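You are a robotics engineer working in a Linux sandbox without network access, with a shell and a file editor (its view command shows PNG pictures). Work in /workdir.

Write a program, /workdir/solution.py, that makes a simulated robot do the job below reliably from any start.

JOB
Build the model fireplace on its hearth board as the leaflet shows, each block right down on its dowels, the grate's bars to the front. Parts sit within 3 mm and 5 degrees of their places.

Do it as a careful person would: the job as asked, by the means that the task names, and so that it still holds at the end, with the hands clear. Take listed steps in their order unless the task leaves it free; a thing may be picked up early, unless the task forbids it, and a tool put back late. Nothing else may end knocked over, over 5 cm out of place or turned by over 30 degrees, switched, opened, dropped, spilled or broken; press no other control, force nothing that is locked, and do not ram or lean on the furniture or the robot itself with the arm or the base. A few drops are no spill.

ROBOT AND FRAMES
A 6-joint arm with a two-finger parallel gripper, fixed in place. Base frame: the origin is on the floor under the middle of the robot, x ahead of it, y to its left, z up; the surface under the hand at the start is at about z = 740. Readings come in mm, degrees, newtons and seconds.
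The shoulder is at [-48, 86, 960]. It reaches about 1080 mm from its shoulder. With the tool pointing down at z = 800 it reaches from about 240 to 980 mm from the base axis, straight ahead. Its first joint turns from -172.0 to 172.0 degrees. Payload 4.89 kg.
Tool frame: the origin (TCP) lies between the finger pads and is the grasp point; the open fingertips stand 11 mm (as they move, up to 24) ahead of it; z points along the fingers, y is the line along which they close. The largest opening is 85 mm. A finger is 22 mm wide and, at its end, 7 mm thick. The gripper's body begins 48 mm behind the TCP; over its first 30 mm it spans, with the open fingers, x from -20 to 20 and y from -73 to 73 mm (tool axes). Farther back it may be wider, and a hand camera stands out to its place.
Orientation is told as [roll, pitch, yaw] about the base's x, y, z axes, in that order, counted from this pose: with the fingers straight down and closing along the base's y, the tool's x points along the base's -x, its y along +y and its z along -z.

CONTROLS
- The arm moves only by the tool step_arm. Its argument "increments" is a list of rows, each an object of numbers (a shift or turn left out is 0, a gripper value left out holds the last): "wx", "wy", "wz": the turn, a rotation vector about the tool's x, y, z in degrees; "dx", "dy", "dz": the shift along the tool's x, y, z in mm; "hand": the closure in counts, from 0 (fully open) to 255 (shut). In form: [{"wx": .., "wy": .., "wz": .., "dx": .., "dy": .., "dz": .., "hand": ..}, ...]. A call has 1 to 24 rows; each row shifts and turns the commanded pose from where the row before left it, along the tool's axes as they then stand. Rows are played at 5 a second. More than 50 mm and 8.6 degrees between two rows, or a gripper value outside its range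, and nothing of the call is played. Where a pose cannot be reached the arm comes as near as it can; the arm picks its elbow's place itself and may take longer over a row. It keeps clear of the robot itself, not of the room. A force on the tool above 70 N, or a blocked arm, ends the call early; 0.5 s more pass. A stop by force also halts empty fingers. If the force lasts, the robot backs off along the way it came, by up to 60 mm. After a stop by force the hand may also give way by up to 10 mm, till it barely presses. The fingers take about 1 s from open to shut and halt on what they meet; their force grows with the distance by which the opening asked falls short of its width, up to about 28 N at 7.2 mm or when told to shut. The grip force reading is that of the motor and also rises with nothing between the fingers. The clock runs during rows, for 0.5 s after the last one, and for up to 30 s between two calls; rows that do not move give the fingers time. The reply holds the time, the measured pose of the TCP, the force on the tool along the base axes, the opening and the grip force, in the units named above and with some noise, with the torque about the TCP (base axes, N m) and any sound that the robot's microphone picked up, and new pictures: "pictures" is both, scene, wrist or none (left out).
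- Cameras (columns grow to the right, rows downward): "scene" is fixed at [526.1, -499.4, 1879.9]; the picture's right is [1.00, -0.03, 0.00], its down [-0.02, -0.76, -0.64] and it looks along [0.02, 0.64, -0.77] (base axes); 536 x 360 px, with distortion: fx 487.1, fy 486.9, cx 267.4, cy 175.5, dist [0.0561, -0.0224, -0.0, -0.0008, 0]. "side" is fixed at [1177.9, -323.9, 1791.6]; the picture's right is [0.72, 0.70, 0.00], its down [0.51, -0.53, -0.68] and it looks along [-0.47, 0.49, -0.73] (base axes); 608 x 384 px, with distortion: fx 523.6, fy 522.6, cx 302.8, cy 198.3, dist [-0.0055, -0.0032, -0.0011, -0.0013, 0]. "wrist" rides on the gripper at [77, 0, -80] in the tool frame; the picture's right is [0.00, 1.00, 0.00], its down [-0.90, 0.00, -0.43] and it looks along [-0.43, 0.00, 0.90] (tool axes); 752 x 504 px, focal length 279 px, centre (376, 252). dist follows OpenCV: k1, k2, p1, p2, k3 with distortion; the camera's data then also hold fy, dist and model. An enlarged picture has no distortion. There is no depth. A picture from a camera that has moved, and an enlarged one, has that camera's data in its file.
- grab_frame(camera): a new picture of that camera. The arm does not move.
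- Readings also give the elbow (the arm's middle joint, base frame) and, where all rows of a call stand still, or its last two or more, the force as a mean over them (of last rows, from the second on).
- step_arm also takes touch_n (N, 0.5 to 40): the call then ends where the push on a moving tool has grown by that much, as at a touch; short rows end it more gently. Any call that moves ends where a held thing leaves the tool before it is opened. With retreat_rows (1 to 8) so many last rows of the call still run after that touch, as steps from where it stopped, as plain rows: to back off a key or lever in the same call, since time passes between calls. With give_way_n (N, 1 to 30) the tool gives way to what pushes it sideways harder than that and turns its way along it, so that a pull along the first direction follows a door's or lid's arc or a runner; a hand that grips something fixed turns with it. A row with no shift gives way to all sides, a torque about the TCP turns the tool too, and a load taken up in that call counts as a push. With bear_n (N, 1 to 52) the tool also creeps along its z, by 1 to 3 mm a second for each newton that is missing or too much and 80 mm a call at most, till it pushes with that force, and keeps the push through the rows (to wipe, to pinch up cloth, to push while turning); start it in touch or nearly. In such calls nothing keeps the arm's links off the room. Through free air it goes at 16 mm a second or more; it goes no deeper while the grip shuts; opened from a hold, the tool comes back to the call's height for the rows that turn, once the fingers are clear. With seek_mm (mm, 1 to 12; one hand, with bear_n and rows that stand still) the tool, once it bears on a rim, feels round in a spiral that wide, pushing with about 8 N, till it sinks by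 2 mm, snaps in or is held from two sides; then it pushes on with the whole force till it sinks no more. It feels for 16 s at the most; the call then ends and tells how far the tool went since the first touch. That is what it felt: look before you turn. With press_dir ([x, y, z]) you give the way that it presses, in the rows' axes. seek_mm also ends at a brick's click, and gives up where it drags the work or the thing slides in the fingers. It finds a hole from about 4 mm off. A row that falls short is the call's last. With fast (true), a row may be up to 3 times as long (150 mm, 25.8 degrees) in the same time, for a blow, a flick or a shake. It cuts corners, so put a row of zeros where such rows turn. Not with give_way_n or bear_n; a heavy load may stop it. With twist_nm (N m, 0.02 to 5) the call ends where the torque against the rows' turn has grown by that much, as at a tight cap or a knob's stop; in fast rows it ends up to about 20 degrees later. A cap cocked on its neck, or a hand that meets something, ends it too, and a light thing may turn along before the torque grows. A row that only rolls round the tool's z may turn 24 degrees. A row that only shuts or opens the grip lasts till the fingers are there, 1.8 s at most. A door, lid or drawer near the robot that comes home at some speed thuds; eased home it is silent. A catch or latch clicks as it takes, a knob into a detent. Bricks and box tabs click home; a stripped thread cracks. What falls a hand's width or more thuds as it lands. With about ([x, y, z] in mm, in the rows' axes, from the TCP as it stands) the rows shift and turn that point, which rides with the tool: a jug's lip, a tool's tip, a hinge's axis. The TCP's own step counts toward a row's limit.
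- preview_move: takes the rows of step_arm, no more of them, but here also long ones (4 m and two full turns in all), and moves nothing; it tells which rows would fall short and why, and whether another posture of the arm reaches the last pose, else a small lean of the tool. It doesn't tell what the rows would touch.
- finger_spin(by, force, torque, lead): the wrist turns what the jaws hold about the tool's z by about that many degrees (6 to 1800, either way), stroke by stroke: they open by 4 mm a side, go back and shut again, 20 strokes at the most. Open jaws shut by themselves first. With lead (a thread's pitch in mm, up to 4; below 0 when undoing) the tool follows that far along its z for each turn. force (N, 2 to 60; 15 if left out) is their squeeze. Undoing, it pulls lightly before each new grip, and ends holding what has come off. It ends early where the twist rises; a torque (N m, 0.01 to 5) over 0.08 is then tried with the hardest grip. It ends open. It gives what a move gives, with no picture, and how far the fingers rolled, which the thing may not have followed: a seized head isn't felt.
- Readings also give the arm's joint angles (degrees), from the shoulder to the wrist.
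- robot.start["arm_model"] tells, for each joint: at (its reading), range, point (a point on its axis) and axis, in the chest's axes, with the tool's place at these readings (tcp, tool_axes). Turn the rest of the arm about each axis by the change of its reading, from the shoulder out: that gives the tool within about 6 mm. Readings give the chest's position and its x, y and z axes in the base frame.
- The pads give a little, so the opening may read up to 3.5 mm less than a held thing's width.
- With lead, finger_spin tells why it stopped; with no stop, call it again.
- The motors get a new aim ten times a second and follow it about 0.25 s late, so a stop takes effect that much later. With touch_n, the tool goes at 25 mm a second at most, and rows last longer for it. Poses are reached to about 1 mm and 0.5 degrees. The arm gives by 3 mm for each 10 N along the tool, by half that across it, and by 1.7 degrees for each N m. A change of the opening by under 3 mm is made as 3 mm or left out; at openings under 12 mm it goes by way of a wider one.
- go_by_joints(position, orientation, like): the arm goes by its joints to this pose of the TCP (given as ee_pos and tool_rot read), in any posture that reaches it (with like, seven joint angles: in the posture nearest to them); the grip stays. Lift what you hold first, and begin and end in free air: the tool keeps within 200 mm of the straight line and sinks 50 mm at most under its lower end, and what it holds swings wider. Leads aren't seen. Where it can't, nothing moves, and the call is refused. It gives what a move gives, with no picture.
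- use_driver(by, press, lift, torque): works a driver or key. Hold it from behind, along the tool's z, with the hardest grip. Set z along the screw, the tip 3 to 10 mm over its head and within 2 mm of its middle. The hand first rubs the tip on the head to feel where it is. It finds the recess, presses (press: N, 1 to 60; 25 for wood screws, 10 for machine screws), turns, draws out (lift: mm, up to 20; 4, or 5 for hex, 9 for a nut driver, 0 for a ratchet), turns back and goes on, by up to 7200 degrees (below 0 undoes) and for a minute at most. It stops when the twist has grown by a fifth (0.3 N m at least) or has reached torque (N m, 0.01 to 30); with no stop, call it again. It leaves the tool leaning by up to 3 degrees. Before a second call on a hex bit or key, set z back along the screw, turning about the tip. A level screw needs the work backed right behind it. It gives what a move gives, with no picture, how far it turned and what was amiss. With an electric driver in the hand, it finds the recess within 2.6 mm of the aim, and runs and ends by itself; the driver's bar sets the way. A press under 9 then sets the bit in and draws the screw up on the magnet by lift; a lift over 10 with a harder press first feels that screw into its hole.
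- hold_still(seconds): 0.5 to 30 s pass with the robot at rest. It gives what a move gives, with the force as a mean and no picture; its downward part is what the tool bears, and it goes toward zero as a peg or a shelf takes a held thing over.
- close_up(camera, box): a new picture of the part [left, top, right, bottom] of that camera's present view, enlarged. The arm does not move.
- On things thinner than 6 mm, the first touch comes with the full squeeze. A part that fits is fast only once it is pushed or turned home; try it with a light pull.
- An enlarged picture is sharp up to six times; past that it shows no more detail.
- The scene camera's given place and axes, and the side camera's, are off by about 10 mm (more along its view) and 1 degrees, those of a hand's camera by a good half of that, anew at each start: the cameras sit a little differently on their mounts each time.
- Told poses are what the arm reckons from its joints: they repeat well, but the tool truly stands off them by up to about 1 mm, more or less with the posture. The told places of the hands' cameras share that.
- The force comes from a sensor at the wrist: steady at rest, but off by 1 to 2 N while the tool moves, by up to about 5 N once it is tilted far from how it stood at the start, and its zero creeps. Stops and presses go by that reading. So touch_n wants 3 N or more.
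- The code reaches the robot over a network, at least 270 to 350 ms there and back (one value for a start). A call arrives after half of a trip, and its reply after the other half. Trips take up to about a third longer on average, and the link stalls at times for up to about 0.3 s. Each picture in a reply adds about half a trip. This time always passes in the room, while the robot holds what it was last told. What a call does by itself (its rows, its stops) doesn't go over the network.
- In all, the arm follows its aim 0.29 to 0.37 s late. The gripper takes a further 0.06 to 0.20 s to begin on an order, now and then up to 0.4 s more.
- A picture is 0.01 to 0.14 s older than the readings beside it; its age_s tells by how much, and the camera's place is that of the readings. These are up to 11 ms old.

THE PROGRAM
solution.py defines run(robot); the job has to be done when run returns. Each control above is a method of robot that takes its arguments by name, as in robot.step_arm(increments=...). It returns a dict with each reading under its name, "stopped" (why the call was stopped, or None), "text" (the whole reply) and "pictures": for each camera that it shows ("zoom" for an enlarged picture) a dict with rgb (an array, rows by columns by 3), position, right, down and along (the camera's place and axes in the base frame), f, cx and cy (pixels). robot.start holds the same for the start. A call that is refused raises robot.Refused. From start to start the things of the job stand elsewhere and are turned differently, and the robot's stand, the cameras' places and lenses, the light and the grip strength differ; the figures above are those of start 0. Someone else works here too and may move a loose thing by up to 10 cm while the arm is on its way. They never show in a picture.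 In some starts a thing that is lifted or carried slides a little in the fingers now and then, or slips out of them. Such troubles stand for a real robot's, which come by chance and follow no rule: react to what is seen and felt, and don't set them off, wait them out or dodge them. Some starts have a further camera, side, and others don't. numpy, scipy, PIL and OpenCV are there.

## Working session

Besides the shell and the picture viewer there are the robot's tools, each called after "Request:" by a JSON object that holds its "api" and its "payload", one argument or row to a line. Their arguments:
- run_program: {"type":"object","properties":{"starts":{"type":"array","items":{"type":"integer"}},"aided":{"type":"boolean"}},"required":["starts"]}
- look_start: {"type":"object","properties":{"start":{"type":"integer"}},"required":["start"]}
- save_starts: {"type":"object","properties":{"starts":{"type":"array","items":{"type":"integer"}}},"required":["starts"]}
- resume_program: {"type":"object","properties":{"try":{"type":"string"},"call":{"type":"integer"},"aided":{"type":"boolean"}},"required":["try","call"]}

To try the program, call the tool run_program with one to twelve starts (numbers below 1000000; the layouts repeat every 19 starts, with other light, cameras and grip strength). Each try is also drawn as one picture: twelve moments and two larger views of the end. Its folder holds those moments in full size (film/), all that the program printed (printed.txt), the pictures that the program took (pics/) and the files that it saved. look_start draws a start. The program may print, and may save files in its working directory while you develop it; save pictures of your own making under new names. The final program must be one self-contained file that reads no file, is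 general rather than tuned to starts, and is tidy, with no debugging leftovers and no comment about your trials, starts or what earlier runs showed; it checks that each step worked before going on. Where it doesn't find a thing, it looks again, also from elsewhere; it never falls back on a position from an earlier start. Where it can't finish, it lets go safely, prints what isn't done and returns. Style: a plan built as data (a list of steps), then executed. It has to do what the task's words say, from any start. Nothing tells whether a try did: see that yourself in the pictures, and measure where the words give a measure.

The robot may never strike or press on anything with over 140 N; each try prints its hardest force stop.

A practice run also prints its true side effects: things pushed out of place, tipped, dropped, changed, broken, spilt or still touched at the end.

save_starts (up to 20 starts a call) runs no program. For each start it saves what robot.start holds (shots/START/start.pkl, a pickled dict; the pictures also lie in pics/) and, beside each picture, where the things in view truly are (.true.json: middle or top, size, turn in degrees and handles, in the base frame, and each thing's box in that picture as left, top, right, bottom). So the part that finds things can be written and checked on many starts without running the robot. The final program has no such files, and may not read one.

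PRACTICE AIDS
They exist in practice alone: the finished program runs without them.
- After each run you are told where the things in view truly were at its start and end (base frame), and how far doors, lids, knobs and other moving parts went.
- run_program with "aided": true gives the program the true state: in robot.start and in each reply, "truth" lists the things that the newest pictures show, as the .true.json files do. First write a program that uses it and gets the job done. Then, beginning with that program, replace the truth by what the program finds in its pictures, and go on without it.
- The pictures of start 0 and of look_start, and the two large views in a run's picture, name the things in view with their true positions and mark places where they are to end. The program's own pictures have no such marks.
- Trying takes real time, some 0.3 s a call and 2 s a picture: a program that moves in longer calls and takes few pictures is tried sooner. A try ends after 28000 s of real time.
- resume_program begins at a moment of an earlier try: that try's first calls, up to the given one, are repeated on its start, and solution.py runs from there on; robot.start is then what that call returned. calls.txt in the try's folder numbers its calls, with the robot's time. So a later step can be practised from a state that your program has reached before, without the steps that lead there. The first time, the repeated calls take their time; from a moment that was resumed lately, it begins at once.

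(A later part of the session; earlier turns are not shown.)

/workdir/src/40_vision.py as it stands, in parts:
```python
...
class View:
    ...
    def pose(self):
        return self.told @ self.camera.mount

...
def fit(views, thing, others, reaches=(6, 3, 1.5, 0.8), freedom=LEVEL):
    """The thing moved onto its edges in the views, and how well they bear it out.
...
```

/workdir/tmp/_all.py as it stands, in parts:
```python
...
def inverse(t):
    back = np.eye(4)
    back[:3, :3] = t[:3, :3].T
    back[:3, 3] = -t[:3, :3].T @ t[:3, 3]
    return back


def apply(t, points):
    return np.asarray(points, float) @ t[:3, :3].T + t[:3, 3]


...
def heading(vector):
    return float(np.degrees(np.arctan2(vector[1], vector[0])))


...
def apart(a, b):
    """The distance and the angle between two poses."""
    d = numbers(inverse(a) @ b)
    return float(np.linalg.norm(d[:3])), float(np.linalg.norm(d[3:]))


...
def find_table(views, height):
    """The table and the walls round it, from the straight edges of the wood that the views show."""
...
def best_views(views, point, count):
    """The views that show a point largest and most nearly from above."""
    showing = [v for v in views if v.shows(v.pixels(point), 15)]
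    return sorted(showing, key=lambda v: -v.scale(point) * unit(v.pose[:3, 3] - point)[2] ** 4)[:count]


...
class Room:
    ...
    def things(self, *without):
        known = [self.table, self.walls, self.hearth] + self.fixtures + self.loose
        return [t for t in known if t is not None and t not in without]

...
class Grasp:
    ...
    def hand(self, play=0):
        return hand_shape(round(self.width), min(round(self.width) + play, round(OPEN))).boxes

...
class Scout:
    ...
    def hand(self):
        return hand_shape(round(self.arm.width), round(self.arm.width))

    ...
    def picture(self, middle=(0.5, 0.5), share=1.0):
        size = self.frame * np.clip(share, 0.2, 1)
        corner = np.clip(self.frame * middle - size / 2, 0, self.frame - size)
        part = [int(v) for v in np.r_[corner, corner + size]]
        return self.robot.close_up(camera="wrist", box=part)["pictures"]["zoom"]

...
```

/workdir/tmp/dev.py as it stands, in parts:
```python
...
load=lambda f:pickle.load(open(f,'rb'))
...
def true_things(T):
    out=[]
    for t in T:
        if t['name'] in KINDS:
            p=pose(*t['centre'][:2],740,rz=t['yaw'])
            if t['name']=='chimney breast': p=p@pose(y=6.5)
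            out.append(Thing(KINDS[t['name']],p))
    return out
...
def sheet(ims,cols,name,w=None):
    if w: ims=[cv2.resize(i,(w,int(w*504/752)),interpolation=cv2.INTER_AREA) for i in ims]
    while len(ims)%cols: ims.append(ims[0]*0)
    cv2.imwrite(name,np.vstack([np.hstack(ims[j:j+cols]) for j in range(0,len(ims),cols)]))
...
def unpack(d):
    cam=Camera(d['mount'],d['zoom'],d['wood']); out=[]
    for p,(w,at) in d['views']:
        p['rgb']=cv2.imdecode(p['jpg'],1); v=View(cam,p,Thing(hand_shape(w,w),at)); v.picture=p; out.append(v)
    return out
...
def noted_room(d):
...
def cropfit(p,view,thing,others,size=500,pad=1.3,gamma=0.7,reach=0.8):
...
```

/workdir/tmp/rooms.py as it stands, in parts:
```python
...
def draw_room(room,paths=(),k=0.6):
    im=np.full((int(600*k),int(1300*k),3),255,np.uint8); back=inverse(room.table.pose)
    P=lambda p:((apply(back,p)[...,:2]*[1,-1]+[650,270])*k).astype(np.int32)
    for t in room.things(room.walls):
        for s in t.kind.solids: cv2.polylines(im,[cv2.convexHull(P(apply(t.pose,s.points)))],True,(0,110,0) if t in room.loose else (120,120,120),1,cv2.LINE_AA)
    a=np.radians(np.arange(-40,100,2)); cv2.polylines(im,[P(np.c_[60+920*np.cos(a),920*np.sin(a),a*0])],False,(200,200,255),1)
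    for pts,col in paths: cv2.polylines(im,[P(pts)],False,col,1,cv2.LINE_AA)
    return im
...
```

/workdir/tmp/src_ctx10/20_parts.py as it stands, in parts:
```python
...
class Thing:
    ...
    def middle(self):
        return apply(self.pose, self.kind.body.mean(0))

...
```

Request:
{"api": "run_program", "payload": {
  "starts": [330,343,344,345,346,347,348,351],
  "aided": true
}}

```text
start 330: the program ran to its end; ended at 1796 s after 694 calls; force stops 0; side effects: none; picture: runs/036_start330/film.png
truly, at the start (base frame, mm): hearth board middle [755.0, 382.0, 762.0], turned -48.0 degrees; log rack middle [734.0, 221.0, 751.0], turned -107.0 degrees; brick pier middle [477.0, 680.0, 782.0], turned 144.0 degrees; log rack middle [639.0, 224.0, 751.0], turned -153.0 degrees; brick pier middle [882.0, 142.0, 782.0], turned -169.0 degrees; fire grate middle [419.0, 492.0, 750.0], turned -77.0 degrees; chimney breast middle [769.0, 150.0, 779.0], turned 47.0 degrees; brick wall panel middle [631.0, 689.0, 779.0], turned -18.0 degrees; brick lintel middle [1063.0, 196.0, 751.0], turned 41.0 degrees; wide chimney block middle [533.0, 566.0, 771.0], turned -96.0 degrees; slim chimney block middle [943.0, 48.0, 772.0], turned 37.0 degrees; chimney coping middle [376.0, 697.0, 749.0], turned -103.0 degrees; chimney pot middle [1082.0, 5.0, 751.0], turned 140.0 degrees; door lever middle [47.0, 573.0, 1021.0], turned to -0.0 degrees (shut 0.0, open 40.0)
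truly, at the end (base frame, mm): hearth board middle [755.0, 382.0, 762.0], turned -48.0 degrees; log rack middle [798.0, 358.0, 788.0], turned -48.0 degrees; brick pier middle [721.0, 454.0, 819.0], turned 132.0 degrees; log rack middle [735.0, 428.0, 788.0], turned -48.0 degrees; brick pier middle [823.0, 340.0, 819.0], turned 131.0 degrees; fire grate middle [770.0, 394.0, 787.0], turned -49.0 degrees; chimney breast middle [761.0, 387.0, 816.0], turned -48.0 degrees; brick wall panel middle [786.0, 410.0, 816.0], turned -48.0 degrees; brick lintel middle [771.0, 396.0, 866.0], turned 132.0 degrees; wide chimney block middle [772.0, 397.0, 901.0], turned -48.0 degrees; slim chimney block middle [772.0, 397.0, 957.0], turned -48.0 degrees; chimney coping middle [772.0, 396.0, 991.0], turned -48.0 degrees; chimney pot middle [772.0, 396.0, 1005.0], turned 129.0 degrees; leaflet middle [880.0, 496.0, 885.0], turned -46.0 degrees
truly, parts that move: door lever turns from 0 (shut) to 40 (open) degrees: -0 at the start, -0 to -0 on the way, -0 at the end
c561 the chimney coping is no longer where it was
c600 stopped in row 12: the held thing left the tool; the commanded
The fireplace is built.
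calls 694 t 1795.5 real 2302

start 343: the program ran to its end; ended at 1805 s after 743 calls; force stops 0; side effects: none; picture: runs/036_start343/film.png
truly, at the start (base frame, mm): hearth board middle [628.0, 223.0, 762.0], turned -42.0 degrees; log rack middle [467.0, 344.0, 751.0], turned -130.0 degrees; brick pier middle [488.0, 128.0, 782.0], turned 67.0 degrees; log rack middle [570.0, 121.0, 751.0], turned -163.0 degrees; brick pier middle [689.0, 18.0, 782.0], turned 170.0 degrees; fire grate middle [465.0, 410.0, 750.0], turned -65.0 degrees; chimney breast middle [741.0, -41.0, 779.0], turned 165.0 degrees; brick wall panel middle [584.0, 527.0, 779.0], turned -42.0 degrees; brick lintel middle [965.0, 26.0, 751.0], turned -17.0 degrees; wide chimney block middle [409.0, 276.0, 771.0], turned -169.0 degrees; slim chimney block middle [876.0, -46.0, 772.0], turned -89.0 degrees; chimney coping middle [398.0, 382.0, 749.0], turned -118.0 degrees; chimney pot middle [663.0, -102.0, 751.0], turned 36.0 degrees; leaflet middle [785.0, 313.0, 885.0], turned -45.0 degrees
truly, at the end (base frame, mm): hearth board middle [628.0, 223.0, 762.0], turned -42.0 degrees; log rack middle [602.0, 266.0, 788.0], turned -42.0 degrees; brick pier middle [699.0, 190.0, 819.0], turned 138.0 degrees; log rack middle [673.0, 205.0, 788.0], turned -42.0 degrees; brick pier middle [586.0, 291.0, 819.0], turned 138.0 degrees; fire grate middle [641.0, 238.0, 787.0], turned -42.0 degrees; chimney breast middle [633.0, 230.0, 816.0], turned -42.0 degrees; brick wall panel middle [656.0, 255.0, 816.0], turned 138.0 degrees; brick lintel middle [643.0, 240.0, 866.0], turned 138.0 degrees; wide chimney block middle [643.0, 240.0, 901.0], turned 138.0 degrees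; slim chimney block middle [643.0, 240.0, 957.0], turned -42.0 degrees; chimney coping middle [643.0, 241.0, 991.0], turned -42.0 degrees; chimney pot middle [643.0, 240.0, 1005.0], turned 43.0 degrees; leaflet middle [786.0, 315.0, 885.0], turned -46.0 degrees
truly, parts that move: door lever turns from 0 (shut) to 40 (open) degrees: -0 at the start, -0 to -0 on the way, -0 at the end
c47 stopped in row 14: the held thing left the tool; the commanded
c108 stopped in row 5: the held thing left the tool; the commanded 
c269 stopped in row 1: the force on the tool changed by as much as 
c538 stopped in row 7: the held thing left the tool; the commanded 
The fireplace is built.
calls 743 t 1804.4 real 2091

start 344: the program ran to its end; ended at 2266 s after 896 calls; force stops 0; side effects: none; picture: runs/036_start344/film.png
truly, at the start (base frame, mm): hearth board middle [590.0, 239.0, 762.0], turned -44.0 degrees; log rack middle [558.0, 101.0, 751.0], turned -21.0 degrees; brick pier middle [385.0, 256.0, 782.0], turned -54.0 degrees; log rack middle [674.0, -92.0, 751.0], turned -131.0 degrees; brick pier middle [808.0, -204.0, 782.0], turned 59.0 degrees; fire grate middle [300.0, 360.0, 750.0], turned -50.0 degrees; chimney breast middle [704.0, -8.0, 779.0], turned -122.0 degrees; brick wall panel middle [463.0, 546.0, 779.0], turned -46.0 degrees; brick lintel middle [940.0, 69.0, 751.0], turned -169.0 degrees; wide chimney block middle [364.0, 490.0, 771.0], turned 125.0 degrees; slim chimney block middle [800.0, 9.0, 772.0], turned 21.0 degrees; chimney coping middle [224.0, 412.0, 749.0], turned 133.0 degrees; chimney pot middle [752.0, -111.0, 751.0], turned 114.0 degrees; door lever middle [-94.0, 432.0, 1021.0], turned to -0.0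 degrees (shut 0.0, open 40.0); glue bottle middle [361.0, 714.0, 827.0], turned -35.0 degrees
truly, at the end (base frame, mm): hearth board middle [590.0, 239.0, 762.0], turned -44.0 degrees; log rack middle [635.0, 217.0, 788.0], turned -44.0 degrees; brick pier middle [550.0, 308.0, 819.0], turned -44.0 degrees; log rack middle [567.0, 283.0, 788.0], turned -44.0 degrees; brick pier middle [660.0, 202.0, 819.0], turned 136.0 degrees; fire grate middle [603.0, 253.0, 787.0], turned -44.0 degrees; chimney breast middle [596.0, 245.0, 816.0], turned -44.0 degrees; brick wall panel middle [619.0, 269.0, 816.0], turned -44.0 degrees; brick lintel middle [605.0, 255.0, 866.0], turned 136.0 degrees; wide chimney block middle [605.0, 255.0, 901.0], turned 136.0 degrees; slim chimney block middle [605.0, 255.0, 957.0], turned -44.0 degrees; chimney coping middle [605.0, 255.0, 991.0], turned -44.0 degrees; chimney pot middle [605.0, 255.0, 1005.0], turned 121.0 degrees; leaflet middle [739.0, 359.0, 885.0], turned -47.0 degrees
truly, parts that move: door lever turns from 0 (shut) to 40 (open) degrees: -0 at the start, -0 to -0 on the way, -0 at the end
c149 stopped in row 5: the held thing left the tool; the commanded 
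c665 the slim chimney block is no longer where it was
c729 stopped in row 6: the held thing left the tool; the commanded 
c770 stopped in row 18: the held thing left the tool; the commanded
c808 stopped in row 5: the held thing left the tool; the commanded 
The fireplace is built.
calls 896 t 2265.5 real 2587

start 345: the program ran to its end; ended at 2284 s after 930 calls; force stops 0; side effects: none; picture: runs/036_start345/film.png
truly, at the start (base frame, mm): hearth board middle [691.0, 308.0, 762.0], turned 113.0 degrees; log rack middle [443.0, 697.0, 751.0], turned -51.0 degrees; brick pier middle [437.0, 559.0, 782.0], turned 161.0 degrees; log rack middle [899.0, 122.0, 751.0], turned 18.0 degrees; brick pier middle [890.0, 42.0, 782.0], turned -170.0 degrees; fire grate middle [476.0, 501.0, 750.0], turned 171.0 degrees; chimney breast middle [762.0, 80.0, 779.0], turned -134.0 degrees; brick wall panel middle [590.0, 650.0, 779.0], turned -35.0 degrees; brick lintel middle [1086.0, 211.0, 751.0], turned -43.0 degrees; wide chimney block middle [586.0, 510.0, 771.0], turned -21.0 degrees; slim chimney block middle [950.0, 190.0, 772.0], turned -134.0 degrees; chimney coping middle [376.0, 602.0, 749.0], turned 166.0 degrees; chimney pot middle [1042.0, 165.0, 751.0], turned -98.0 degrees
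truly, at the end (base frame, mm): hearth board middle [692.0, 308.0, 762.0], turned 113.0 degrees; log rack middle [695.0, 257.0, 788.0], turned 114.0 degrees; brick pier middle [701.0, 229.0, 819.0], turned 113.0 degrees; log rack middle [659.0, 345.0, 788.0], turned 114.0 degrees; brick pier middle [641.0, 369.0, 819.0], turned 113.0 degrees; fire grate middle [673.0, 300.0, 787.0], turned 113.0 degrees; chimney breast middle [684.0, 305.0, 816.0], turned 113.0 degrees; brick wall panel middle [653.0, 291.0, 816.0], turned 113.0 degrees; brick lintel middle [671.0, 299.0, 866.0], turned -67.0 degrees; wide chimney block middle [671.0, 299.0, 901.0], turned -67.0 degrees; slim chimney block middle [671.0, 299.0, 957.0], turned -66.0 degrees; chimney coping middle [671.0, 300.0, 991.0], turned -67.0 degrees; chimney pot middle [671.0, 300.0, 1005.0], turned -112.0 degrees; leaflet middle [860.0, 470.0, 885.0], turned -50.0 degrees
truly, parts that move: door lever turns from 0 (shut) to 40 (open) degrees: -0 at the start, -0 to -0 on the way, -0 at the end
c252 stopped in row 4: the held thing left the tool; the commanded 
solution.py:2267: UserWarning: Gimbal lock detected. Setting third angle to zero since it is not possible to uniquely determine all angles.
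  self.advance(self.left[0])
c651 stopped in row 5: the held thing left the tool; the commanded 
c705 the fingers met something on their way to the wide chimney blo
The fireplace is built.
calls 930 t 2283.7 real 2551

start 346: the program ran to its end; ended at 2911 s after 980 calls; force stops 0; side effects: none; picture: runs/036_start346/film.png
truly, at the start (base frame, mm): hearth board middle [564.0, 302.0, 762.0], turned -55.0 degrees; log rack middle [509.0, 117.0, 751.0], turned -132.0 degrees; brick pier middle [274.0, 417.0, 782.0], turned 27.0 degrees; log rack middle [556.0, 59.0, 751.0], turned 128.0 degrees; brick pier middle [797.0, -10.0, 782.0], turned 143.0 degrees; fire grate middle [320.0, 461.0, 750.0], turned -110.0 degrees; chimney breast middle [393.0, 266.0, 779.0], turned -177.0 degrees; brick wall panel middle [436.0, 620.0, 779.0], turned -21.0 degrees; brick lintel middle [814.0, 142.0, 751.0], turned -44.0 degrees; wide chimney block middle [389.0, 512.0, 771.0], turned 172.0 degrees; slim chimney block middle [744.0, 88.0, 772.0], turned -107.0 degrees; chimney coping middle [328.0, 370.0, 749.0], turned 53.0 degrees; chimney pot middle [873.0, 220.0, 751.0], turned 102.0 degrees; leaflet middle [713.0, 452.0, 885.0], turned -43.0 degrees
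truly, at the end (base frame, mm): hearth board middle [563.0, 301.0, 762.0], turned -54.0 degrees; log rack middle [549.0, 347.0, 788.0], turned -55.0 degrees; brick pier middle [625.0, 252.0, 819.0], turned -55.0 degrees; log rack middle [604.0, 271.0, 788.0], turned -54.0 degrees; brick pier middle [537.0, 375.0, 819.0], turned 126.0 degrees; fire grate middle [578.0, 312.0, 787.0], turned -54.0 degrees; chimney breast middle [570.0, 305.0, 816.0], turned -55.0 degrees; brick wall panel middle [706.0, 294.0, 747.0], turned 132.0 degrees; brick lintel middle [814.0, 142.0, 751.0], turned -44.0 degrees; wide chimney block middle [389.0, 512.0, 771.0], turned 172.0 degrees; slim chimney block middle [744.0, 88.0, 772.0], turned -107.0 degrees; chimney coping middle [328.0, 370.0, 749.0], turned 53.0 degrees; chimney pot middle [873.0, 220.0, 751.0], turned 102.0 degrees; leaflet middle [719.0, 458.0, 885.0], turned -45.0 degrees
truly, parts that move: door lever turns from 0 (shut) to 40 (open) degrees: -0 at the start, -0 to -0 on the way, -0 at the end
c108 the log rack is no longer where it was
c429 the wall panel can't be reached
c446 the wall panel can't be reached
c463 the wall panel can't be reached
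c607 the wall panel can't be reached
c628 the wall panel can't be reached
c935 the wall panel can't be reached
c958 the wall panel can't be reached
c978 the wall panel can't be reached
Not done: wall panel, lintel, wide chimney block, slim chimney block, coping, chimney pot. Last setback: the wall panel can't be reached.
calls 980 t 2910.8 real 3242

start 347: the program ran to its end; ended at 1880 s after 714 calls; force stops 0; side effects: none; picture: runs/036_start347/film.png
truly, at the start (base frame, mm): hearth board middle [580.0, 247.0, 762.0], turned -54.0 degrees; log rack middle [297.0, 565.0, 751.0], turned 7.0 degrees; brick pier middle [454.0, 167.0, 782.0], turned 144.0 degrees; log rack middle [542.0, 89.0, 751.0], turned -121.0 degrees; brick pier middle [666.0, 60.0, 782.0], turned 3.0 degrees; fire grate middle [357.0, 304.0, 750.0], turned -54.0 degrees; chimney breast middle [860.0, -68.0, 779.0], turned 66.0 degrees; brick wall panel middle [426.0, 577.0, 779.0], turned -30.0 degrees; brick lintel middle [926.0, 137.0, 751.0], turned -34.0 degrees; wide chimney block middle [380.0, 478.0, 771.0], turned 135.0 degrees; slim chimney block middle [727.0, -31.0, 772.0], turned -1.0 degrees; chimney coping middle [274.0, 460.0, 749.0], turned -153.0 degrees; chimney pot middle [787.0, -113.0, 751.0], turned 70.0 degrees; leaflet middle [682.0, 404.0, 885.0], turned -44.0 degrees
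truly, at the end (base frame, mm): hearth board middle [580.0, 247.0, 762.0], turned -54.0 degrees; log rack middle [564.0, 294.0, 788.0], turned -54.0 degrees; brick pier middle [553.0, 321.0, 819.0], turned 127.0 degrees; log rack middle [620.0, 218.0, 788.0], turned -53.0 degrees; brick pier middle [643.0, 199.0, 819.0], turned -54.0 degrees; fire grate middle [596.0, 258.0, 787.0], turned -53.0 degrees; chimney breast middle [587.0, 252.0, 816.0], turned -54.0 degrees; brick wall panel middle [678.0, 302.0, 772.0], turned 137.0 degrees; brick lintel middle [926.0, 137.0, 751.0], turned -34.0 degrees; wide chimney block middle [380.0, 478.0, 771.0], turned 135.0 degrees; slim chimney block middle [727.0, -31.0, 772.0], turned -1.0 degrees; chimney coping middle [274.0, 460.0, 749.0], turned -153.0 degrees; chimney pot middle [787.0, -113.0, 751.0], turned 70.0 degrees; leaflet middle [688.0, 409.0, 885.0], turned -43.0 degrees
truly, parts that move: door lever turns from 0 (shut) to 40 (open) degrees: -0 at the start, -0 to -0 on the way, -0 at the end
c85 the fire grate is no longer where it was
c423 the wall panel can't be reached
c440 the wall panel can't be reached
c457 the wall panel can't be reached
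c474 the wall panel can't be reached
c491 the wall panel can't be reached
c508 the wall panel can't be reached
c525 the wall panel can't be reached
c542 the wall panel can't be reached
c559 the wall panel can't be reached
c576 the wall panel can't be reached
c593 the wall panel can't be reached
c610 the wall panel can't be reached
c627 the wall panel can't be reached
c644 the wall panel can't be reached
c661 the wall panel can't be reached
c678 the wall panel can't be reached
c695 the wall panel can't be reached
c712 the wall panel can't be reached
Not done: wall panel, lintel, wide chimney block, slim chimney block, coping, chimney pot. Last setback: the wall panel can't be reached.
calls 714 t 1879.5 real 2279

start 348: the program ran to its end; ended at 2800 s after 837 calls; force stops 0; side effects: none; picture: runs/036_start348/film.png
truly, at the start (base frame, mm): hearth board middle [520.0, 302.0, 762.0], turned -43.0 degrees; log rack middle [401.0, 512.0, 751.0], turned 67.0 degrees; brick pier middle [286.0, 326.0, 782.0], turned -105.0 degrees; log rack middle [390.0, 244.0, 751.0], turned 150.0 degrees; brick pier middle [472.0, 144.0, 782.0], turned -39.0 degrees; fire grate middle [347.0, 381.0, 750.0], turned -84.0 degrees; chimney breast middle [661.0, 132.0, 779.0], turned -47.0 degrees; brick wall panel middle [430.0, 640.0, 779.0], turned -73.0 degrees; brick lintel middle [743.0, -102.0, 751.0], turned -86.0 degrees; wide chimney block middle [305.0, 462.0, 771.0], turned 67.0 degrees; slim chimney block middle [836.0, 7.0, 772.0], turned -139.0 degrees; chimney coping middle [178.0, 455.0, 749.0], turned 6.0 degrees; chimney pot middle [533.0, 47.0, 751.0], turned 59.0 degrees
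truly, at the end (base frame, mm): hearth board middle [520.0, 302.0, 762.0], turned -43.0 degrees; log rack middle [497.0, 346.0, 788.0], turned 137.0 degrees; brick pier middle [591.0, 267.0, 819.0], turned -43.0 degrees; log rack middle [565.0, 281.0, 788.0], turned -43.0 degrees; brick pier middle [480.0, 371.0, 819.0], turned -43.0 degrees; fire grate middle [534.0, 316.0, 787.0], turned -43.0 degrees; chimney breast middle [526.0, 308.0, 816.0], turned -43.0 degrees; brick wall panel middle [676.0, 296.0, 769.0], turned -43.0 degrees; brick lintel middle [743.0, -102.0, 751.0], turned -86.0 degrees; wide chimney block middle [305.0, 462.0, 771.0], turned 67.0 degrees; slim chimney block middle [836.0, 7.0, 772.0], turned -139.0 degrees; chimney coping middle [178.0, 455.0, 749.0], turned 6.0 degrees; chimney pot middle [533.0, 47.0, 751.0], turned 59.0 degrees; leaflet middle [714.0, 382.0, 885.0], turned -43.0 degrees; masking tape middle [976.0, 85.0, 752.0], turned -135.0 degrees
CAPPED, done 6
calls 838 t 2798.9 real 3321

start 351: the program ran to its end; ended at 2472 s after 793 calls; force stops 0; side effects: none; picture: runs/036_start351/film.png
truly, at the start (base frame, mm): hearth board middle [547.0, 394.0, 762.0], turned -46.0 degrees; log rack middle [375.0, 522.0, 751.0], turned -45.0 degrees; brick pier middle [480.0, 682.0, 782.0], turned -116.0 degrees; log rack middle [712.0, 150.0, 751.0], turned -164.0 degrees; brick pier middle [858.0, 268.0, 782.0], turned -158.0 degrees; fire grate middle [289.0, 425.0, 750.0], turned 60.0 degrees; chimney breast middle [524.0, 229.0, 779.0], turned -144.0 degrees; brick wall panel middle [510.0, 744.0, 779.0], turned -48.0 degrees; brick lintel middle [810.0, 191.0, 751.0], turned -32.0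 degrees; wide chimney block middle [357.0, 598.0, 771.0], turned -26.0 degrees; slim chimney block middle [649.0, 220.0, 772.0], turned -163.0 degrees; chimney coping middle [351.0, 389.0, 749.0], turned -96.0 degrees; chimney pot middle [794.0, 47.0, 751.0], turned -21.0 degrees; leaflet middle [687.0, 503.0, 885.0], turned -43.0 degrees
truly, at the end (base frame, mm): hearth board middle [547.0, 394.0, 762.0], turned -46.0 degrees; log rack middle [526.0, 438.0, 788.0], turned -46.0 degrees; brick pier middle [616.0, 355.0, 819.0], turned -46.0 degrees; log rack middle [591.0, 371.0, 788.0], turned -46.0 degrees; brick pier middle [511.0, 464.0, 819.0], turned 134.0 degrees; fire grate middle [561.0, 408.0, 787.0], turned -46.0 degrees; chimney breast middle [554.0, 400.0, 816.0], turned -47.0 degrees; brick wall panel middle [671.0, 418.0, 767.0], turned 136.0 degrees; brick lintel middle [810.0, 191.0, 751.0], turned -32.0 degrees; wide chimney block middle [357.0, 598.0, 771.0], turned -26.0 degrees; slim chimney block middle [649.0, 220.0, 772.0], turned -163.0 degrees; chimney coping middle [351.0, 389.0, 749.0], turned -96.0 degrees; chimney pot middle [794.0, 47.0, 751.0], turned -21.0 degrees; leaflet middle [701.0, 517.0, 885.0], turned -44.0 degrees
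c461 the wall panel can't be reached
c490 the fingertips do not meet the wall panel
c510 the wall panel can't be reached
c528 the wall panel can't be reached
c548 the wall panel can't be reached
c568 the wall panel can't be reached
c586 the wall panel can't be reached
c612 a pose is out of reach
c637 the wall panel can't be reached
c656 the wall panel can't be reached
c676 the wall panel can't be reached
c693 the wall panel can't be reached
c712 the wall panel can't be reached
c735 the wall panel can't be reached
c752 the wall panel can't be reached
c771 the wall panel can't be reached
c791 the wall panel can't be reached
Not done: wall panel, lintel, wide chimney block, slim chimney block, coping, chimney pot. Last setback: the wall panel can't be reached.
calls 793 t 2471.1 real 2951
```

```bash
cd /workdir; for s in 346 347 348 351; do echo "== $s"; awk '/AWKWARD wall/{f=1} f' runs/036_start$s/log.txt | grep -Ev "settle|lookout" | head -14 | cut -c1-170; done
```

```text
== 346
135 c411 AWKWARD wall panel 0.00 [-41.7, 108.6, 0.1, -0.0, -0.0, -167.3] 
136 c411 TROUBLE fall 0.00 [] 
137 c429 survey     5.00 [7.1, 5.4, 9.2, 6.7, 7.1, 7.7, 8.1] 
138 c429 fallen wall panel 0.51 [2.8, 0.9, 9.5, 2.9] true-est(tool) [3.7, -1.4, -2.7] yaw -1 tilt 59
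139 c429 fallen wall panel 0.68 [2.4, 0.2, 9.3, 3.6] true-est(tool) [0.7, -1.1, -0.3] yaw -1 tilt 59
140 c429 survey     6.00 [7.1, 5.4, 9.2, 6.7, 7.1, 7.7, 8.1, 7.0] 
141 c429 TROUBLE the wall panel can't be reached 0.00 [] 
142 c446 survey     5.00 [6.9, 5.4, 8.5, 6.9, 7.7, 7.9, 7.7] 
143 c446 fallen wall panel 0.61 [2.8, -0.2, 8.3, -5.6] true-est(tool) [0.7, 0.7, 3.2] yaw -1 tilt 59
144 c446 survey     6.00 [6.9, 5.4, 8.5, 6.9, 7.7, 7.9, 7.7, 6.1] 
145 c446 TROUBLE the wall panel can't be reached 0.00 [] 
146 c463 survey     5.00 [7.0, 5.5, 6.8, 7.5, 8.0, 8.4, 7.9] 
147 c463 fallen wall panel 0.71 [2.8, -0.2, -8.6, 5.1] true-est(tool) [0.8, -0.1, 1.6] yaw -1 tilt 59
148 c463 survey     6.00 [7.0, 5.5, 6.8, 7.5, 8.0, 8.4, 7.9, 7.6] 
== 347
131 c376 AWKWARD wall panel 0.00 [17.4, 91.8, 0.0, -0.0, -0.0, -170.3] 
132 c376 TROUBLE fall 0.00 [] 
133 c394 survey     5.00 [8.1, 6.8, 7.2, 7.6, 8.8, 8.4, 6.4] 
134 c394 fallen wall panel 0.63 [3.2, 0.1, -6.0, 8.0] true-est(tool) [-0.3, 0.1, 0.2] yaw 0 tilt 37
135 c394 survey     6.00 [8.1, 6.8, 7.2, 7.6, 8.8, 8.4, 6.4, 6.3] 
136 c394 == wall panel 0.00 [89.9, 47.1, 0.6, 0.2, -26.2, 87.3, 80.4, 32.0, 0.1, -6.0, 8.0] 
138 c399 pre        0.67 [-0.2, 0.0, 0.0, -0.0, 0.0, -0.0, 20.0] true-est(tool) [0.0, -0.5, 0.2] yaw 0 tilt 37
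139 c405 dragged    0.00 [-29.9, -33.1, 0.0, 0.7, 0.4, -0.5] true-est(tool) [-19.2, 0.2, 9.6] yaw 0 tilt 46
140 c423 survey     5.00 [8.6, 7.1, 7.3, 7.2, 9.0, 8.4, 8.5] 
141 c423 fallen wall panel 0.66 [1.4, -0.1, -7.2, 6.9] true-est(tool) [0.8, 0.6, -0.1] yaw 0 tilt 46
142 c423 survey     6.00 [8.6, 7.1, 7.3, 7.2, 9.0, 8.4, 8.5, 6.5] 
143 c423 TROUBLE the wall panel can't be reached 0.00 [] 
144 c440 survey     5.00 [8.3, 6.3, 7.8, 7.8, 8.6, 8.1, 7.9] 
145 c440 fallen wall panel 0.65 [1.9, -0.0, -7.2, 6.9] true-est(tool) [0.5, 0.6, -0.2] yaw 0 tilt 46
== 348
168 c568 AWKWARD wall panel 0.00 [115.8, 84.2, 0.0, 0.0, 0.0, 179.4] 
169 c568 TROUBLE fall 0.00 [] 
170 c586 survey     4.00 [7.1, 6.2, 7.8, 7.7, 7.4] 
171 c588 fallen wall panel 0.52 [2.5, 0.1, 7.9, -6.2] true-est(tool) [-0.9, -4.4, 2.0] yaw 1 tilt 46
172 c588 fallen slim chimney block 0.39 [3.2, 0.0, 10.0, -0.1] true-est(tool) [-248.6, -90.7, -139.4] yaw -6 tilt 0
173 c591 fallen wall panel 0.58 [2.3, 0.0, -7.2, 6.9] true-est(tool) [0.2, -0.3, 0.5] yaw 0 tilt 46
174 c591 fallen slim chimney block 0.34 [3.5, -0.5, 9.1, -4.2] true-est(tool) [300.2, 167.4, -52.0] yaw -4 tilt 0
175 c594 fallen wall panel 0.43 [2.5, 0.0, -7.4, 6.7] true-est(tool) [-0.3, 0.3, 0.2] yaw 0 tilt 46
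176 c594 fallen slim chimney block 0.37 [4.9, -1.2, -9.2, -3.8] true-est(tool) [-311.8, -100.7, -146.6] yaw -6 tilt 0
177 c597 fallen wall panel 0.24 [0.0, -2.6, 7.1, 6.5] true-est(tool) [-277.2, 489.6, -400.1] yaw 71 tilt 46
178 c597 fallen slim chimney block 0.20 [2.3, -10.0, -0.1, -0.0] true-est(tool) [-407.5, 689.9, -592.9] yaw 7 tilt 0
179 c608 fallen slim chimney block 0.15 [1.7, 4.5, 7.2, 5.3] true-est(tool) [-177.0, 234.4, -118.3] yaw -66 tilt 0
180 c617 fallen slim chimney block 0.34 [3.4, 8.6, -4.2, -3.0] true-est(tool) [-182.1, 279.6, -110.6] yaw -57 tilt 0
181 c625 fallen slim chimney block 0.37 [0.0, -4.7, -8.7, 1.6] true-est(tool) [335.2, 118.3, -32.7] yaw -31 tilt 0
== 351
131 c363 AWKWARD wall panel 0.00 [68.2, 81.6, 0.0, 0.0, 0.0, 2.7] 
132 c363 TROUBLE fall 0.00 [] 
133 c381 survey     4.00 [7.8, 6.1, 7.9, 7.9, 7.4, 8.3] 
134 c383 fallen wall panel 0.59 [1.7, -0.0, -6.4, 7.7] true-est(tool) [0.2, 1.1, 0.5] yaw -0 tilt 41
135 c383 fallen chimney pot 0.36 [2.7, -2.0, 9.8, 1.0] true-est(tool) [-215.6, -214.2, -144.3] yaw -65 tilt 0
136 c389 fallen wall panel 0.58 [1.4, -0.0, -6.5, 7.6] true-est(tool) [1.1, -0.3, -0.6] yaw -0 tilt 41
137 c389 fallen chimney pot 0.20 [1.1, -3.8, -8.6, 3.4] true-est(tool) [-264.0, 203.9, -47.3] yaw 13 tilt 0
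138 c397 fallen chimney pot 0.87 [8.2, 0.0, -0.0, 10.0] true-est(tool) [0.3, -0.7, -0.9] yaw -79 tilt 0
139 c397 survey     6.00 [7.8, 6.1, 7.9, 7.9, 7.4, 8.3, 6.5, 8.3] 
140 c397 == wall panel 0.00 [90.1, 50.8, -0.3, -0.1, -26.8, 85.6, 82.9, 30.0, -0.0, -6.5, 7.6] 
142 c402 pre        0.63 [-0.1, -0.1, -0.1, -0.0, -0.2, 0.2, 20.0] true-est(tool) [-1.3, 0.3, -0.6] yaw -0 tilt 41
143 c409 dragged    0.00 [64.3, -106.0, 0.0, -0.7, 0.1, 0.5] true-est(tool) [-13.1, 118.0, 7.8] yaw -1 tilt 45
144 c427 survey     5.00 [7.6, 5.9, 7.8, 8.5, 7.5, 8.4, 6.5] 
145 c427 fallen wall panel 0.62 [1.6, 0.0, -7.0, 7.1] true-est(tool) [-0.3, 1.6, -0.3] yaw -0 tilt 45
```

```bash
cd /workdir; awk '/== left log/{f=1} /== chimney breast/{f=0} f' runs/036_start348/log.txt | grep -Ev "settle|lookout|held|grip|hearth|stand" | cut -c1-190; echo; grep -h "left the tool" runs/02[0-8]_*/log.txt runs/03[56]_*/log.txt | grep -c "stop c"; for f in runs/02[0-8]_*/log.txt runs/035_*/log.txt; do awk '/== /{p=$0; sub(/.*== /,"",p); sub(/ +[01]\.00.*/,"",p)} /TROUBLE stopped.*left the tool|TROUBLE.*has left/{print p}' $f; done | sort | uniq -c; ls -d runs/02[0-8]_* runs/035_* | wc -l
```

```text
 70 c290 == left log rack 1.00 [-0.0, -0.0, 0.0, 0.0, 0.0, 32.9, 30.3, 30.3, 0.0, 0.0, 10.0] 
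 72 c295 pre        0.90 [-0.3, -0.1, 0.0, 0.0, 0.0, 0.5, 20.0] true-est(tool) [0.8, -0.2, 0.1] yaw 0 tilt 0
 76 c306 AWKWARD log rack 0.00 [54.6, -50.1, 20.0, 0.0, 0.0, 133.1] 
 77 c306 TROUBLE fall 0.00 [] 
 78 c324 survey     9.00 [8.8, 8.9, 8.9, 7.8, 6.1, 6.4, 7.8, 8.0, 7.4, 6.9] 
 79 c333 fallen slim chimney block 0.24 [1.8, 0.3, -10.0, 0.8] true-est(tool) [-371.7, 86.0, -96.3] yaw 84 tilt 0
 80 c333 fallen log rack 0.31 [1.1, -0.0, 0.9, -10.0] true-est(tool) [-4.4, -8.8, -1.8] yaw -48 tilt 0
 81 c342 fallen slim chimney block 0.18 [1.0, -9.0, 4.3, -0.0] true-est(tool) [-468.8, 101.6, -114.9] yaw -6 tilt 0
 82 c342 fallen log rack 0.21 [1.0, -3.1, -8.4, -4.4] true-est(tool) [-20.8, -3.7, 7.3] yaw -44 tilt 0
 83 c342 fallen slim chimney block 0.21 [1.5, -0.9, 4.3, 9.0] true-est(tool) [-993.3, 1.6, -213.5] yaw 25 tilt 0
 84 c342 fallen log rack 0.23 [0.0, -2.2, 8.7, 4.4] true-est(tool) [-542.9, -189.2, -15.4] yaw 8 tilt 0
 85 c351 fallen slim chimney block 0.28 [2.4, -0.8, 10.0, -0.1] true-est(tool) [114.7, 365.9, -28.0] yaw -6 tilt 0
 86 c351 fallen log rack 0.66 [6.3, -0.1, -0.2, 10.0] true-est(tool) [0.4, -0.4, 0.6] yaw 1 tilt 0
 87 c360 fallen slim chimney block 0.33 [2.5, -1.0, 9.9, 0.9] true-est(tool) [139.8, 452.9, -34.7] yaw -4 tilt 0
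 88 c369 fallen slim chimney block 0.16 [1.2, -7.6, -6.4, -0.2] true-est(tool) [125.2, 372.6, -20.4] yaw -4 tilt 0
 89 c378 fallen slim chimney block 0.38 [1.3, -9.8, 1.6, -1.5] true-est(tool) [-14.7, 332.0, 50.0] yaw -51 tilt 0
 90 c387 fallen slim chimney block 0.00 [0.0, 5.7, 7.6, 3.1] true-est(tool) [-494.6, 253.3, -168.5] yaw -44 tilt 0
 91 c396 fallen slim chimney block 0.19 [0.0, -3.6, -2.7, 8.9] true-est(tool) [-446.7, 12.6, -44.6] yaw -90 tilt 0
 92 c396 survey     10.00 [8.8, 8.9, 8.9, 7.8, 6.1, 6.4, 7.8, 8.0, 7.4, 6.9, 7.0] 
 93 c404 placed     0.81 [0.4, 0.4, 0.0, 0.0, 0.0, -0.1, 20.0] true-est(tool) [0.4, 0.7, 0.1] yaw 0 tilt 0
 94 c404 == left log rack 1.00 [-0.0, 29.0, -0.0, -11.6, 0.0, 35.2, 38.6, 30.3, 0.0, 0.0, 10.0] 
 96 c409 pre        0.83 [-0.3, 0.6, 0.0, -0.0, -0.0, -179.6, 6.0] true-est(tool) [-0.6, -0.5, 0.4] yaw 0 tilt 0
 97 c409 == left log rack 1.00 [0.0, -29.0, 0.0, 11.6, 0.0, 35.2, 38.6, 30.3, 0.0, 0.0, 10.0] 
 99 c415 pre        0.87 [-0.5, 0.8, 0.0, 0.0, 0.0, -0.2, 1.0] true-est(tool) [0.1, -0.3, 0.1] yaw 0 tilt 0
107 c431 placed     0.83 [-0.2, -0.1, 0.0, 0.0, 0.0, 0.1, 2.6] true-est(tool) [0.0, -0.6, 0.1] yaw 0 tilt 0
108 c431 == right log rack 1.00 [180.0, -0.0, 0.0, 0.0, 0.0, 32.9, 30.3, 30.3, 0.0, 0.0, 10.0] 
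110 c436 pre        0.97 [-0.7, -0.1, 0.0, 0.0, 0.0, -0.2, 20.0] true-est(tool) [0.2, -0.1, 0.1] yaw -0 tilt 0
117 c451 placed     0.87 [-0.7, -0.3, 0.0, 0.0, 0.0, 0.1, 5.9] true-est(tool) [1.0, -0.2, 0.1] yaw 0 tilt 0

36
      3 chimney breast
      2 chimney pot
      2 coping
      5 grate
      3 left log rack
      2 left pier
      3 right log rack
      1 right pier
      1 slim chimney block
      4 wall panel
      2 wide chimney block
56
```

```bash
cd /workdir; grep -E "survey" runs/036_start348/log.txt | cut -c1-150; sed -n '/^GRATE/,/^BREAST/p;/^SLIM/,/^POT/p;/^LEAFLET/,/^def /p' src/20_parts.py; cat > tmp/t70.py <<'EOF'
exec(open('/workdir/tmp/rooms.py').read())
f,name=sys.argv[1:3]; d=load(f); vs=unpack(d); room=noted_room(d)
t=[t for t in true_things(d['truth']) if t.kind.name==name][0]
print([(x.kind.name,x.middle.round().tolist()) for x in room.fixtures],t.middle)
bv=best_views(vs,t.middle,3); others=[x for x in room.things() if x.kind.name not in('clutter',name)]
g,s=fit(bv,t,others,(6,3,1.5,1)); print(s,apart(g.pose,t.pose),[round(fit([v],t,others)[1],2) for v in bv])
ims=[cropfit(v.picture,v,g,others,330,2.2) for v in bv]; r=draw_room(room,k=990/1300)
cv2.imwrite('/workdir/tmp/o.png',np.vstack([np.hstack(ims),r[:,:990]]))
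EOF
python3 tmp/t70.py runs/036_start348/n078_survey.pkl "slim chimney block"
```

```text
  1 c24 survey     0.00 [7.7] 
  3 c36 survey     7.00 [8.6, 8.1, 7.0, 7.5, 7.5, 8.7, 8.0, 7.4] 
 25 c140 survey     11.00 [8.6, 8.1, 7.0, 7.5, 7.5, 8.7, 8.0, 7.4, 6.8, 7.0, 6.8, 7.6] 
 34 c174 survey     9.00 [9.2, 9.1, 6.7, 7.4, 7.7, 6.7, 8.1, 7.9, 7.5, 7.4] 
 47 c248 survey     11.00 [9.2, 9.1, 6.7, 7.4, 7.7, 6.7, 8.1, 7.9, 7.5, 7.4, 7.2, 7.1] 
 78 c324 survey     9.00 [8.8, 8.9, 8.9, 7.8, 6.1, 6.4, 7.8, 8.0, 7.4, 6.9] 
 92 c396 survey     10.00 [8.8, 8.9, 8.9, 7.8, 6.1, 6.4, 7.8, 8.0, 7.4, 6.9, 7.0] 
170 c586 survey     4.00 [7.1, 6.2, 7.8, 7.7, 7.4] 
185 c652 survey     5.00 [7.1, 6.2, 7.8, 7.7, 7.4, 5.9] 
190 c683 survey     4.00 [8.3, 7.2, 7.6, 8.4, 7.4] 
206 c746 survey     5.00 [8.3, 7.2, 7.6, 8.4, 7.4, 6.0] 
211 c779 survey     4.00 [8.3, 6.6, 8.0, 6.9, 6.9] 
219 c805 survey     6.00 [8.3, 6.6, 8.0, 6.9, 6.9, 6.1, 6.6] 
224 c837 survey     4.00 [7.4, 7.3, 8.0, 7.6, 6.5] 
GRATE = Kind("fire grate", (26, 20, 13), [
    cuboid("iron", -12.7, 12.7, -10, 8, 0, 12.6), cuboid("iron", -13, 13, 7.8, 10, 0, 20.7),
], turns=(0,))
RACK = Kind("log rack", (30, 24, 21), [
    cuboid("iron", -15, -13.9, -12, 12, 0, 22.3), cuboid("iron", 13.9, 15, -12, 12, 0, 22.3),
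    cuboid("iron", -13.9, 13.9, -12, 12, 0, 1.2), cuboid("bark", -13.9, 13.9, -11.8, 11.8, 1.2, 17.5),
    prism("bark", [(2.3, 21.1), (4.7, 17.5), (2.3, 17.5)], 12.1),
    prism("bark", [(8.6, 21.4), (13.5, 19.7), (13.5, 17.5), (8.6, 17.5)], 12.1),
    prism("log", [(-13.2, 2), (-4.6, 2), (-4.6, 17.5), (-7, 20.7), (-12.8, 19.6)], 12.3),
    prism("log", [(-3.8, 2), (4.2, 2), (4.2, 17.5), (2.2, 21), (-2.5, 20.4), (-3.8, 17)], 12.3),
    prism("log", [(5.4, 2), (13.2, 2), (13.2, 19.4), (8.5, 21.3), (5.2, 18.5)], 12.3),
], turns=(0,))
BREAST = Kind("chimney breast", (56, 39, 77.5), [
SLIM = masonry("slim chimney block", 46, 32, 56.3, pair(14), pair(14))
COPING = Kind("chimney coping", (56, 42, 12),
              [cuboid("slate", -28, 28, -21, 21, 0, 12)] + holes(pair(14)) + dowels([(0, 0)], 12))
POT = Kind("chimney pot", (17, 17, 23), [
LEAFLET = Kind("leaflet", (420, 136, 290), [
    Solid("paper", corners(box(-210, 210, 0, 3, 0, 303)), pose(y=-68, rx=-18)),
    Solid("paper", corners(box(-210, 210, -3, 0, 0, 291)), pose(y=68, rx=8)),
    cuboid("paper", -210, 210, -67, 67, 0, 2),
], turns=(0,), margin=6.0)
TAPE = Kind("tape roll", (112, 112, 25), [
    Solid(finish, [apply(pose(rz=a), [r, 0, z]) for r in radii for a in (-23, -8, 8, 23) for z in heights],
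          pose(rz=turn))
    for finish, radii, heights in [("wood", (40, 56), (0, 24.8)), ("tape", (42, 56), (24.9, 25))]
    for turn in range(0, 360, 45)
], turns=tuple(range(0, 360, 45)), margin=2.0)


def furniture(length, depth):
[('leaflet', [707.0, 376.0, 885.0]), ('clutter', [0.0, 0.0, 0.0])] [836.     7.   768.15]
0.5238095238095238 (1.3885183501778926, 4.2604921685636326) [np.float64(0.47), 0.0]Traceback (most recent call last):
  File "/workdir/tmp/t70.py", line 8, in <module>
    cv2.imwrite('/workdir/tmp/o.png',np.vstack([np.hstack(ims),r[:,:990]]))
                                     ~~~~~~~~~^^^^^^^^^^^^^^^^^^^^^^^^^^^^
    return _nx.concatenate(arrs, 0, dtype=dtype, casting=casting)
           ~~~~~~~~~~~~~~~^^^^^^^^^^^^^^^^^^^^^^^^^^^^^^^^^^^^^^^
ValueError: all the input array dimensions except for the concatenation axis must match exactly, but along dimension 1, the array at index 0 has size 660 and the array at index 1 has size 990
```

View /workdir/tmp/o.png

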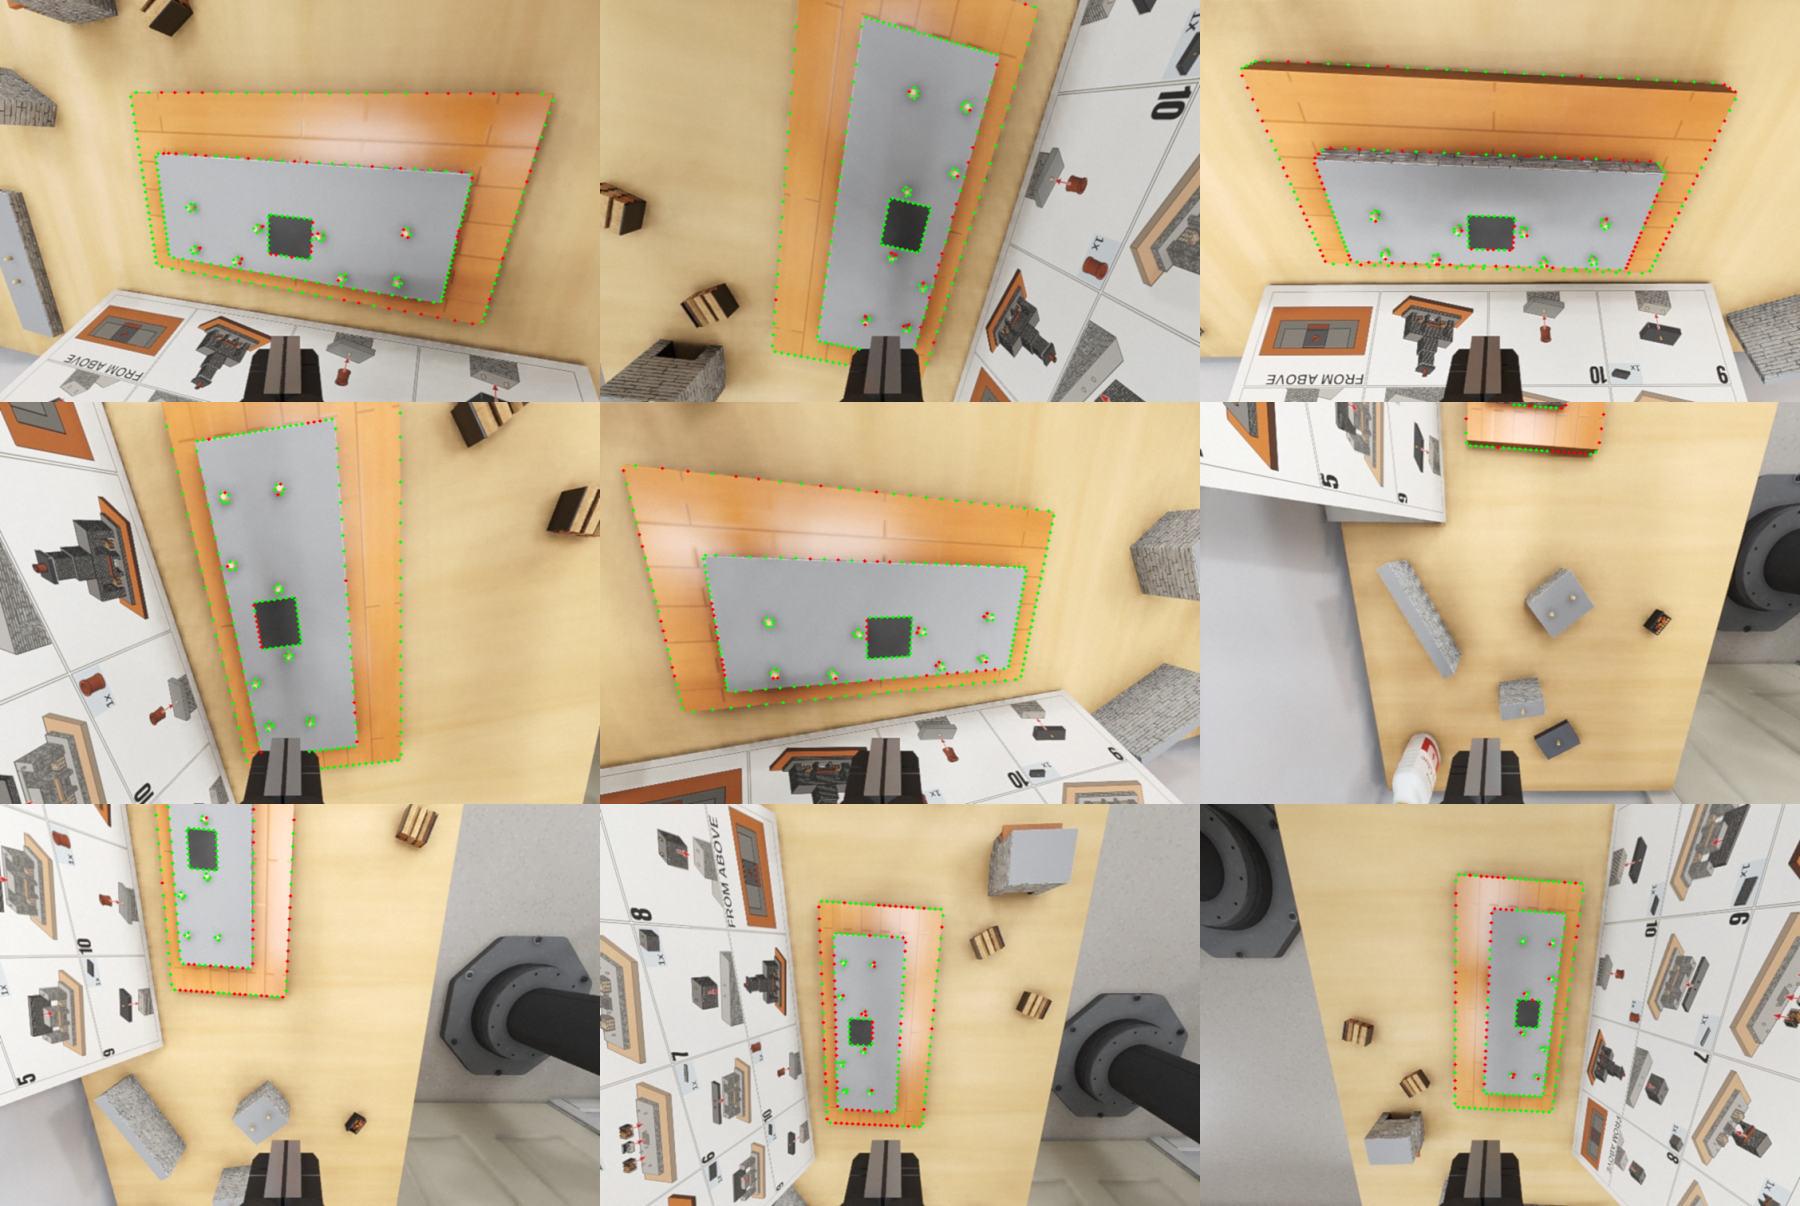

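```bash
cd /workdir; cat > tmp/t71.py <<'EOF'
exec(open('/workdir/tmp/rooms.py').read())
d=load(sys.argv[1]); vs=unpack(d); room=noted_room(d); print(room.table.kind.size,room.table.pose[:3,3],heading(room.table.pose[:,0]),d['wood'])
print([apply(inverse(room.table.pose),v.hand.pose[:3,3]).round()[:2].tolist() for v in vs])
print('wide',find_table(vs[:3],740.)[0].kind.size)
ims=[]
for v in [vs[2],*vs[8:11]]:
    im=v.picture['rgb'][...,::-1].copy(); m=im.copy(); m[v.bare_table>0]=(m[v.bare_table>0]*[.5,1,.5]).astype('u1'); ims+=[im,m]
sheet(ims,4,'/workdir/tmp/o.png',380)
EOF
python3 tmp/t71.py runs/036_start348/n003_survey.pkl
```

```text
(np.float64(1058.5070374663578), np.float64(470.05373629180036), 0) [455.84 386.2  739.9 ] -45.10000000000001 [0.42 0.03 5.08]
[[-194.0, -54.0], [96.0, -54.0], [347.0, -200.0], [-396.0, -48.0], [-279.0, 90.0], [-154.0, -50.0], [4.0, -4.0], [4.0, -3.0], [151.0, -50.0], [289.0, 88.0], [404.0, -5.0]]
wide (np.float64(1069.2452706654694), np.float64(470.10310163271754), 0)
```

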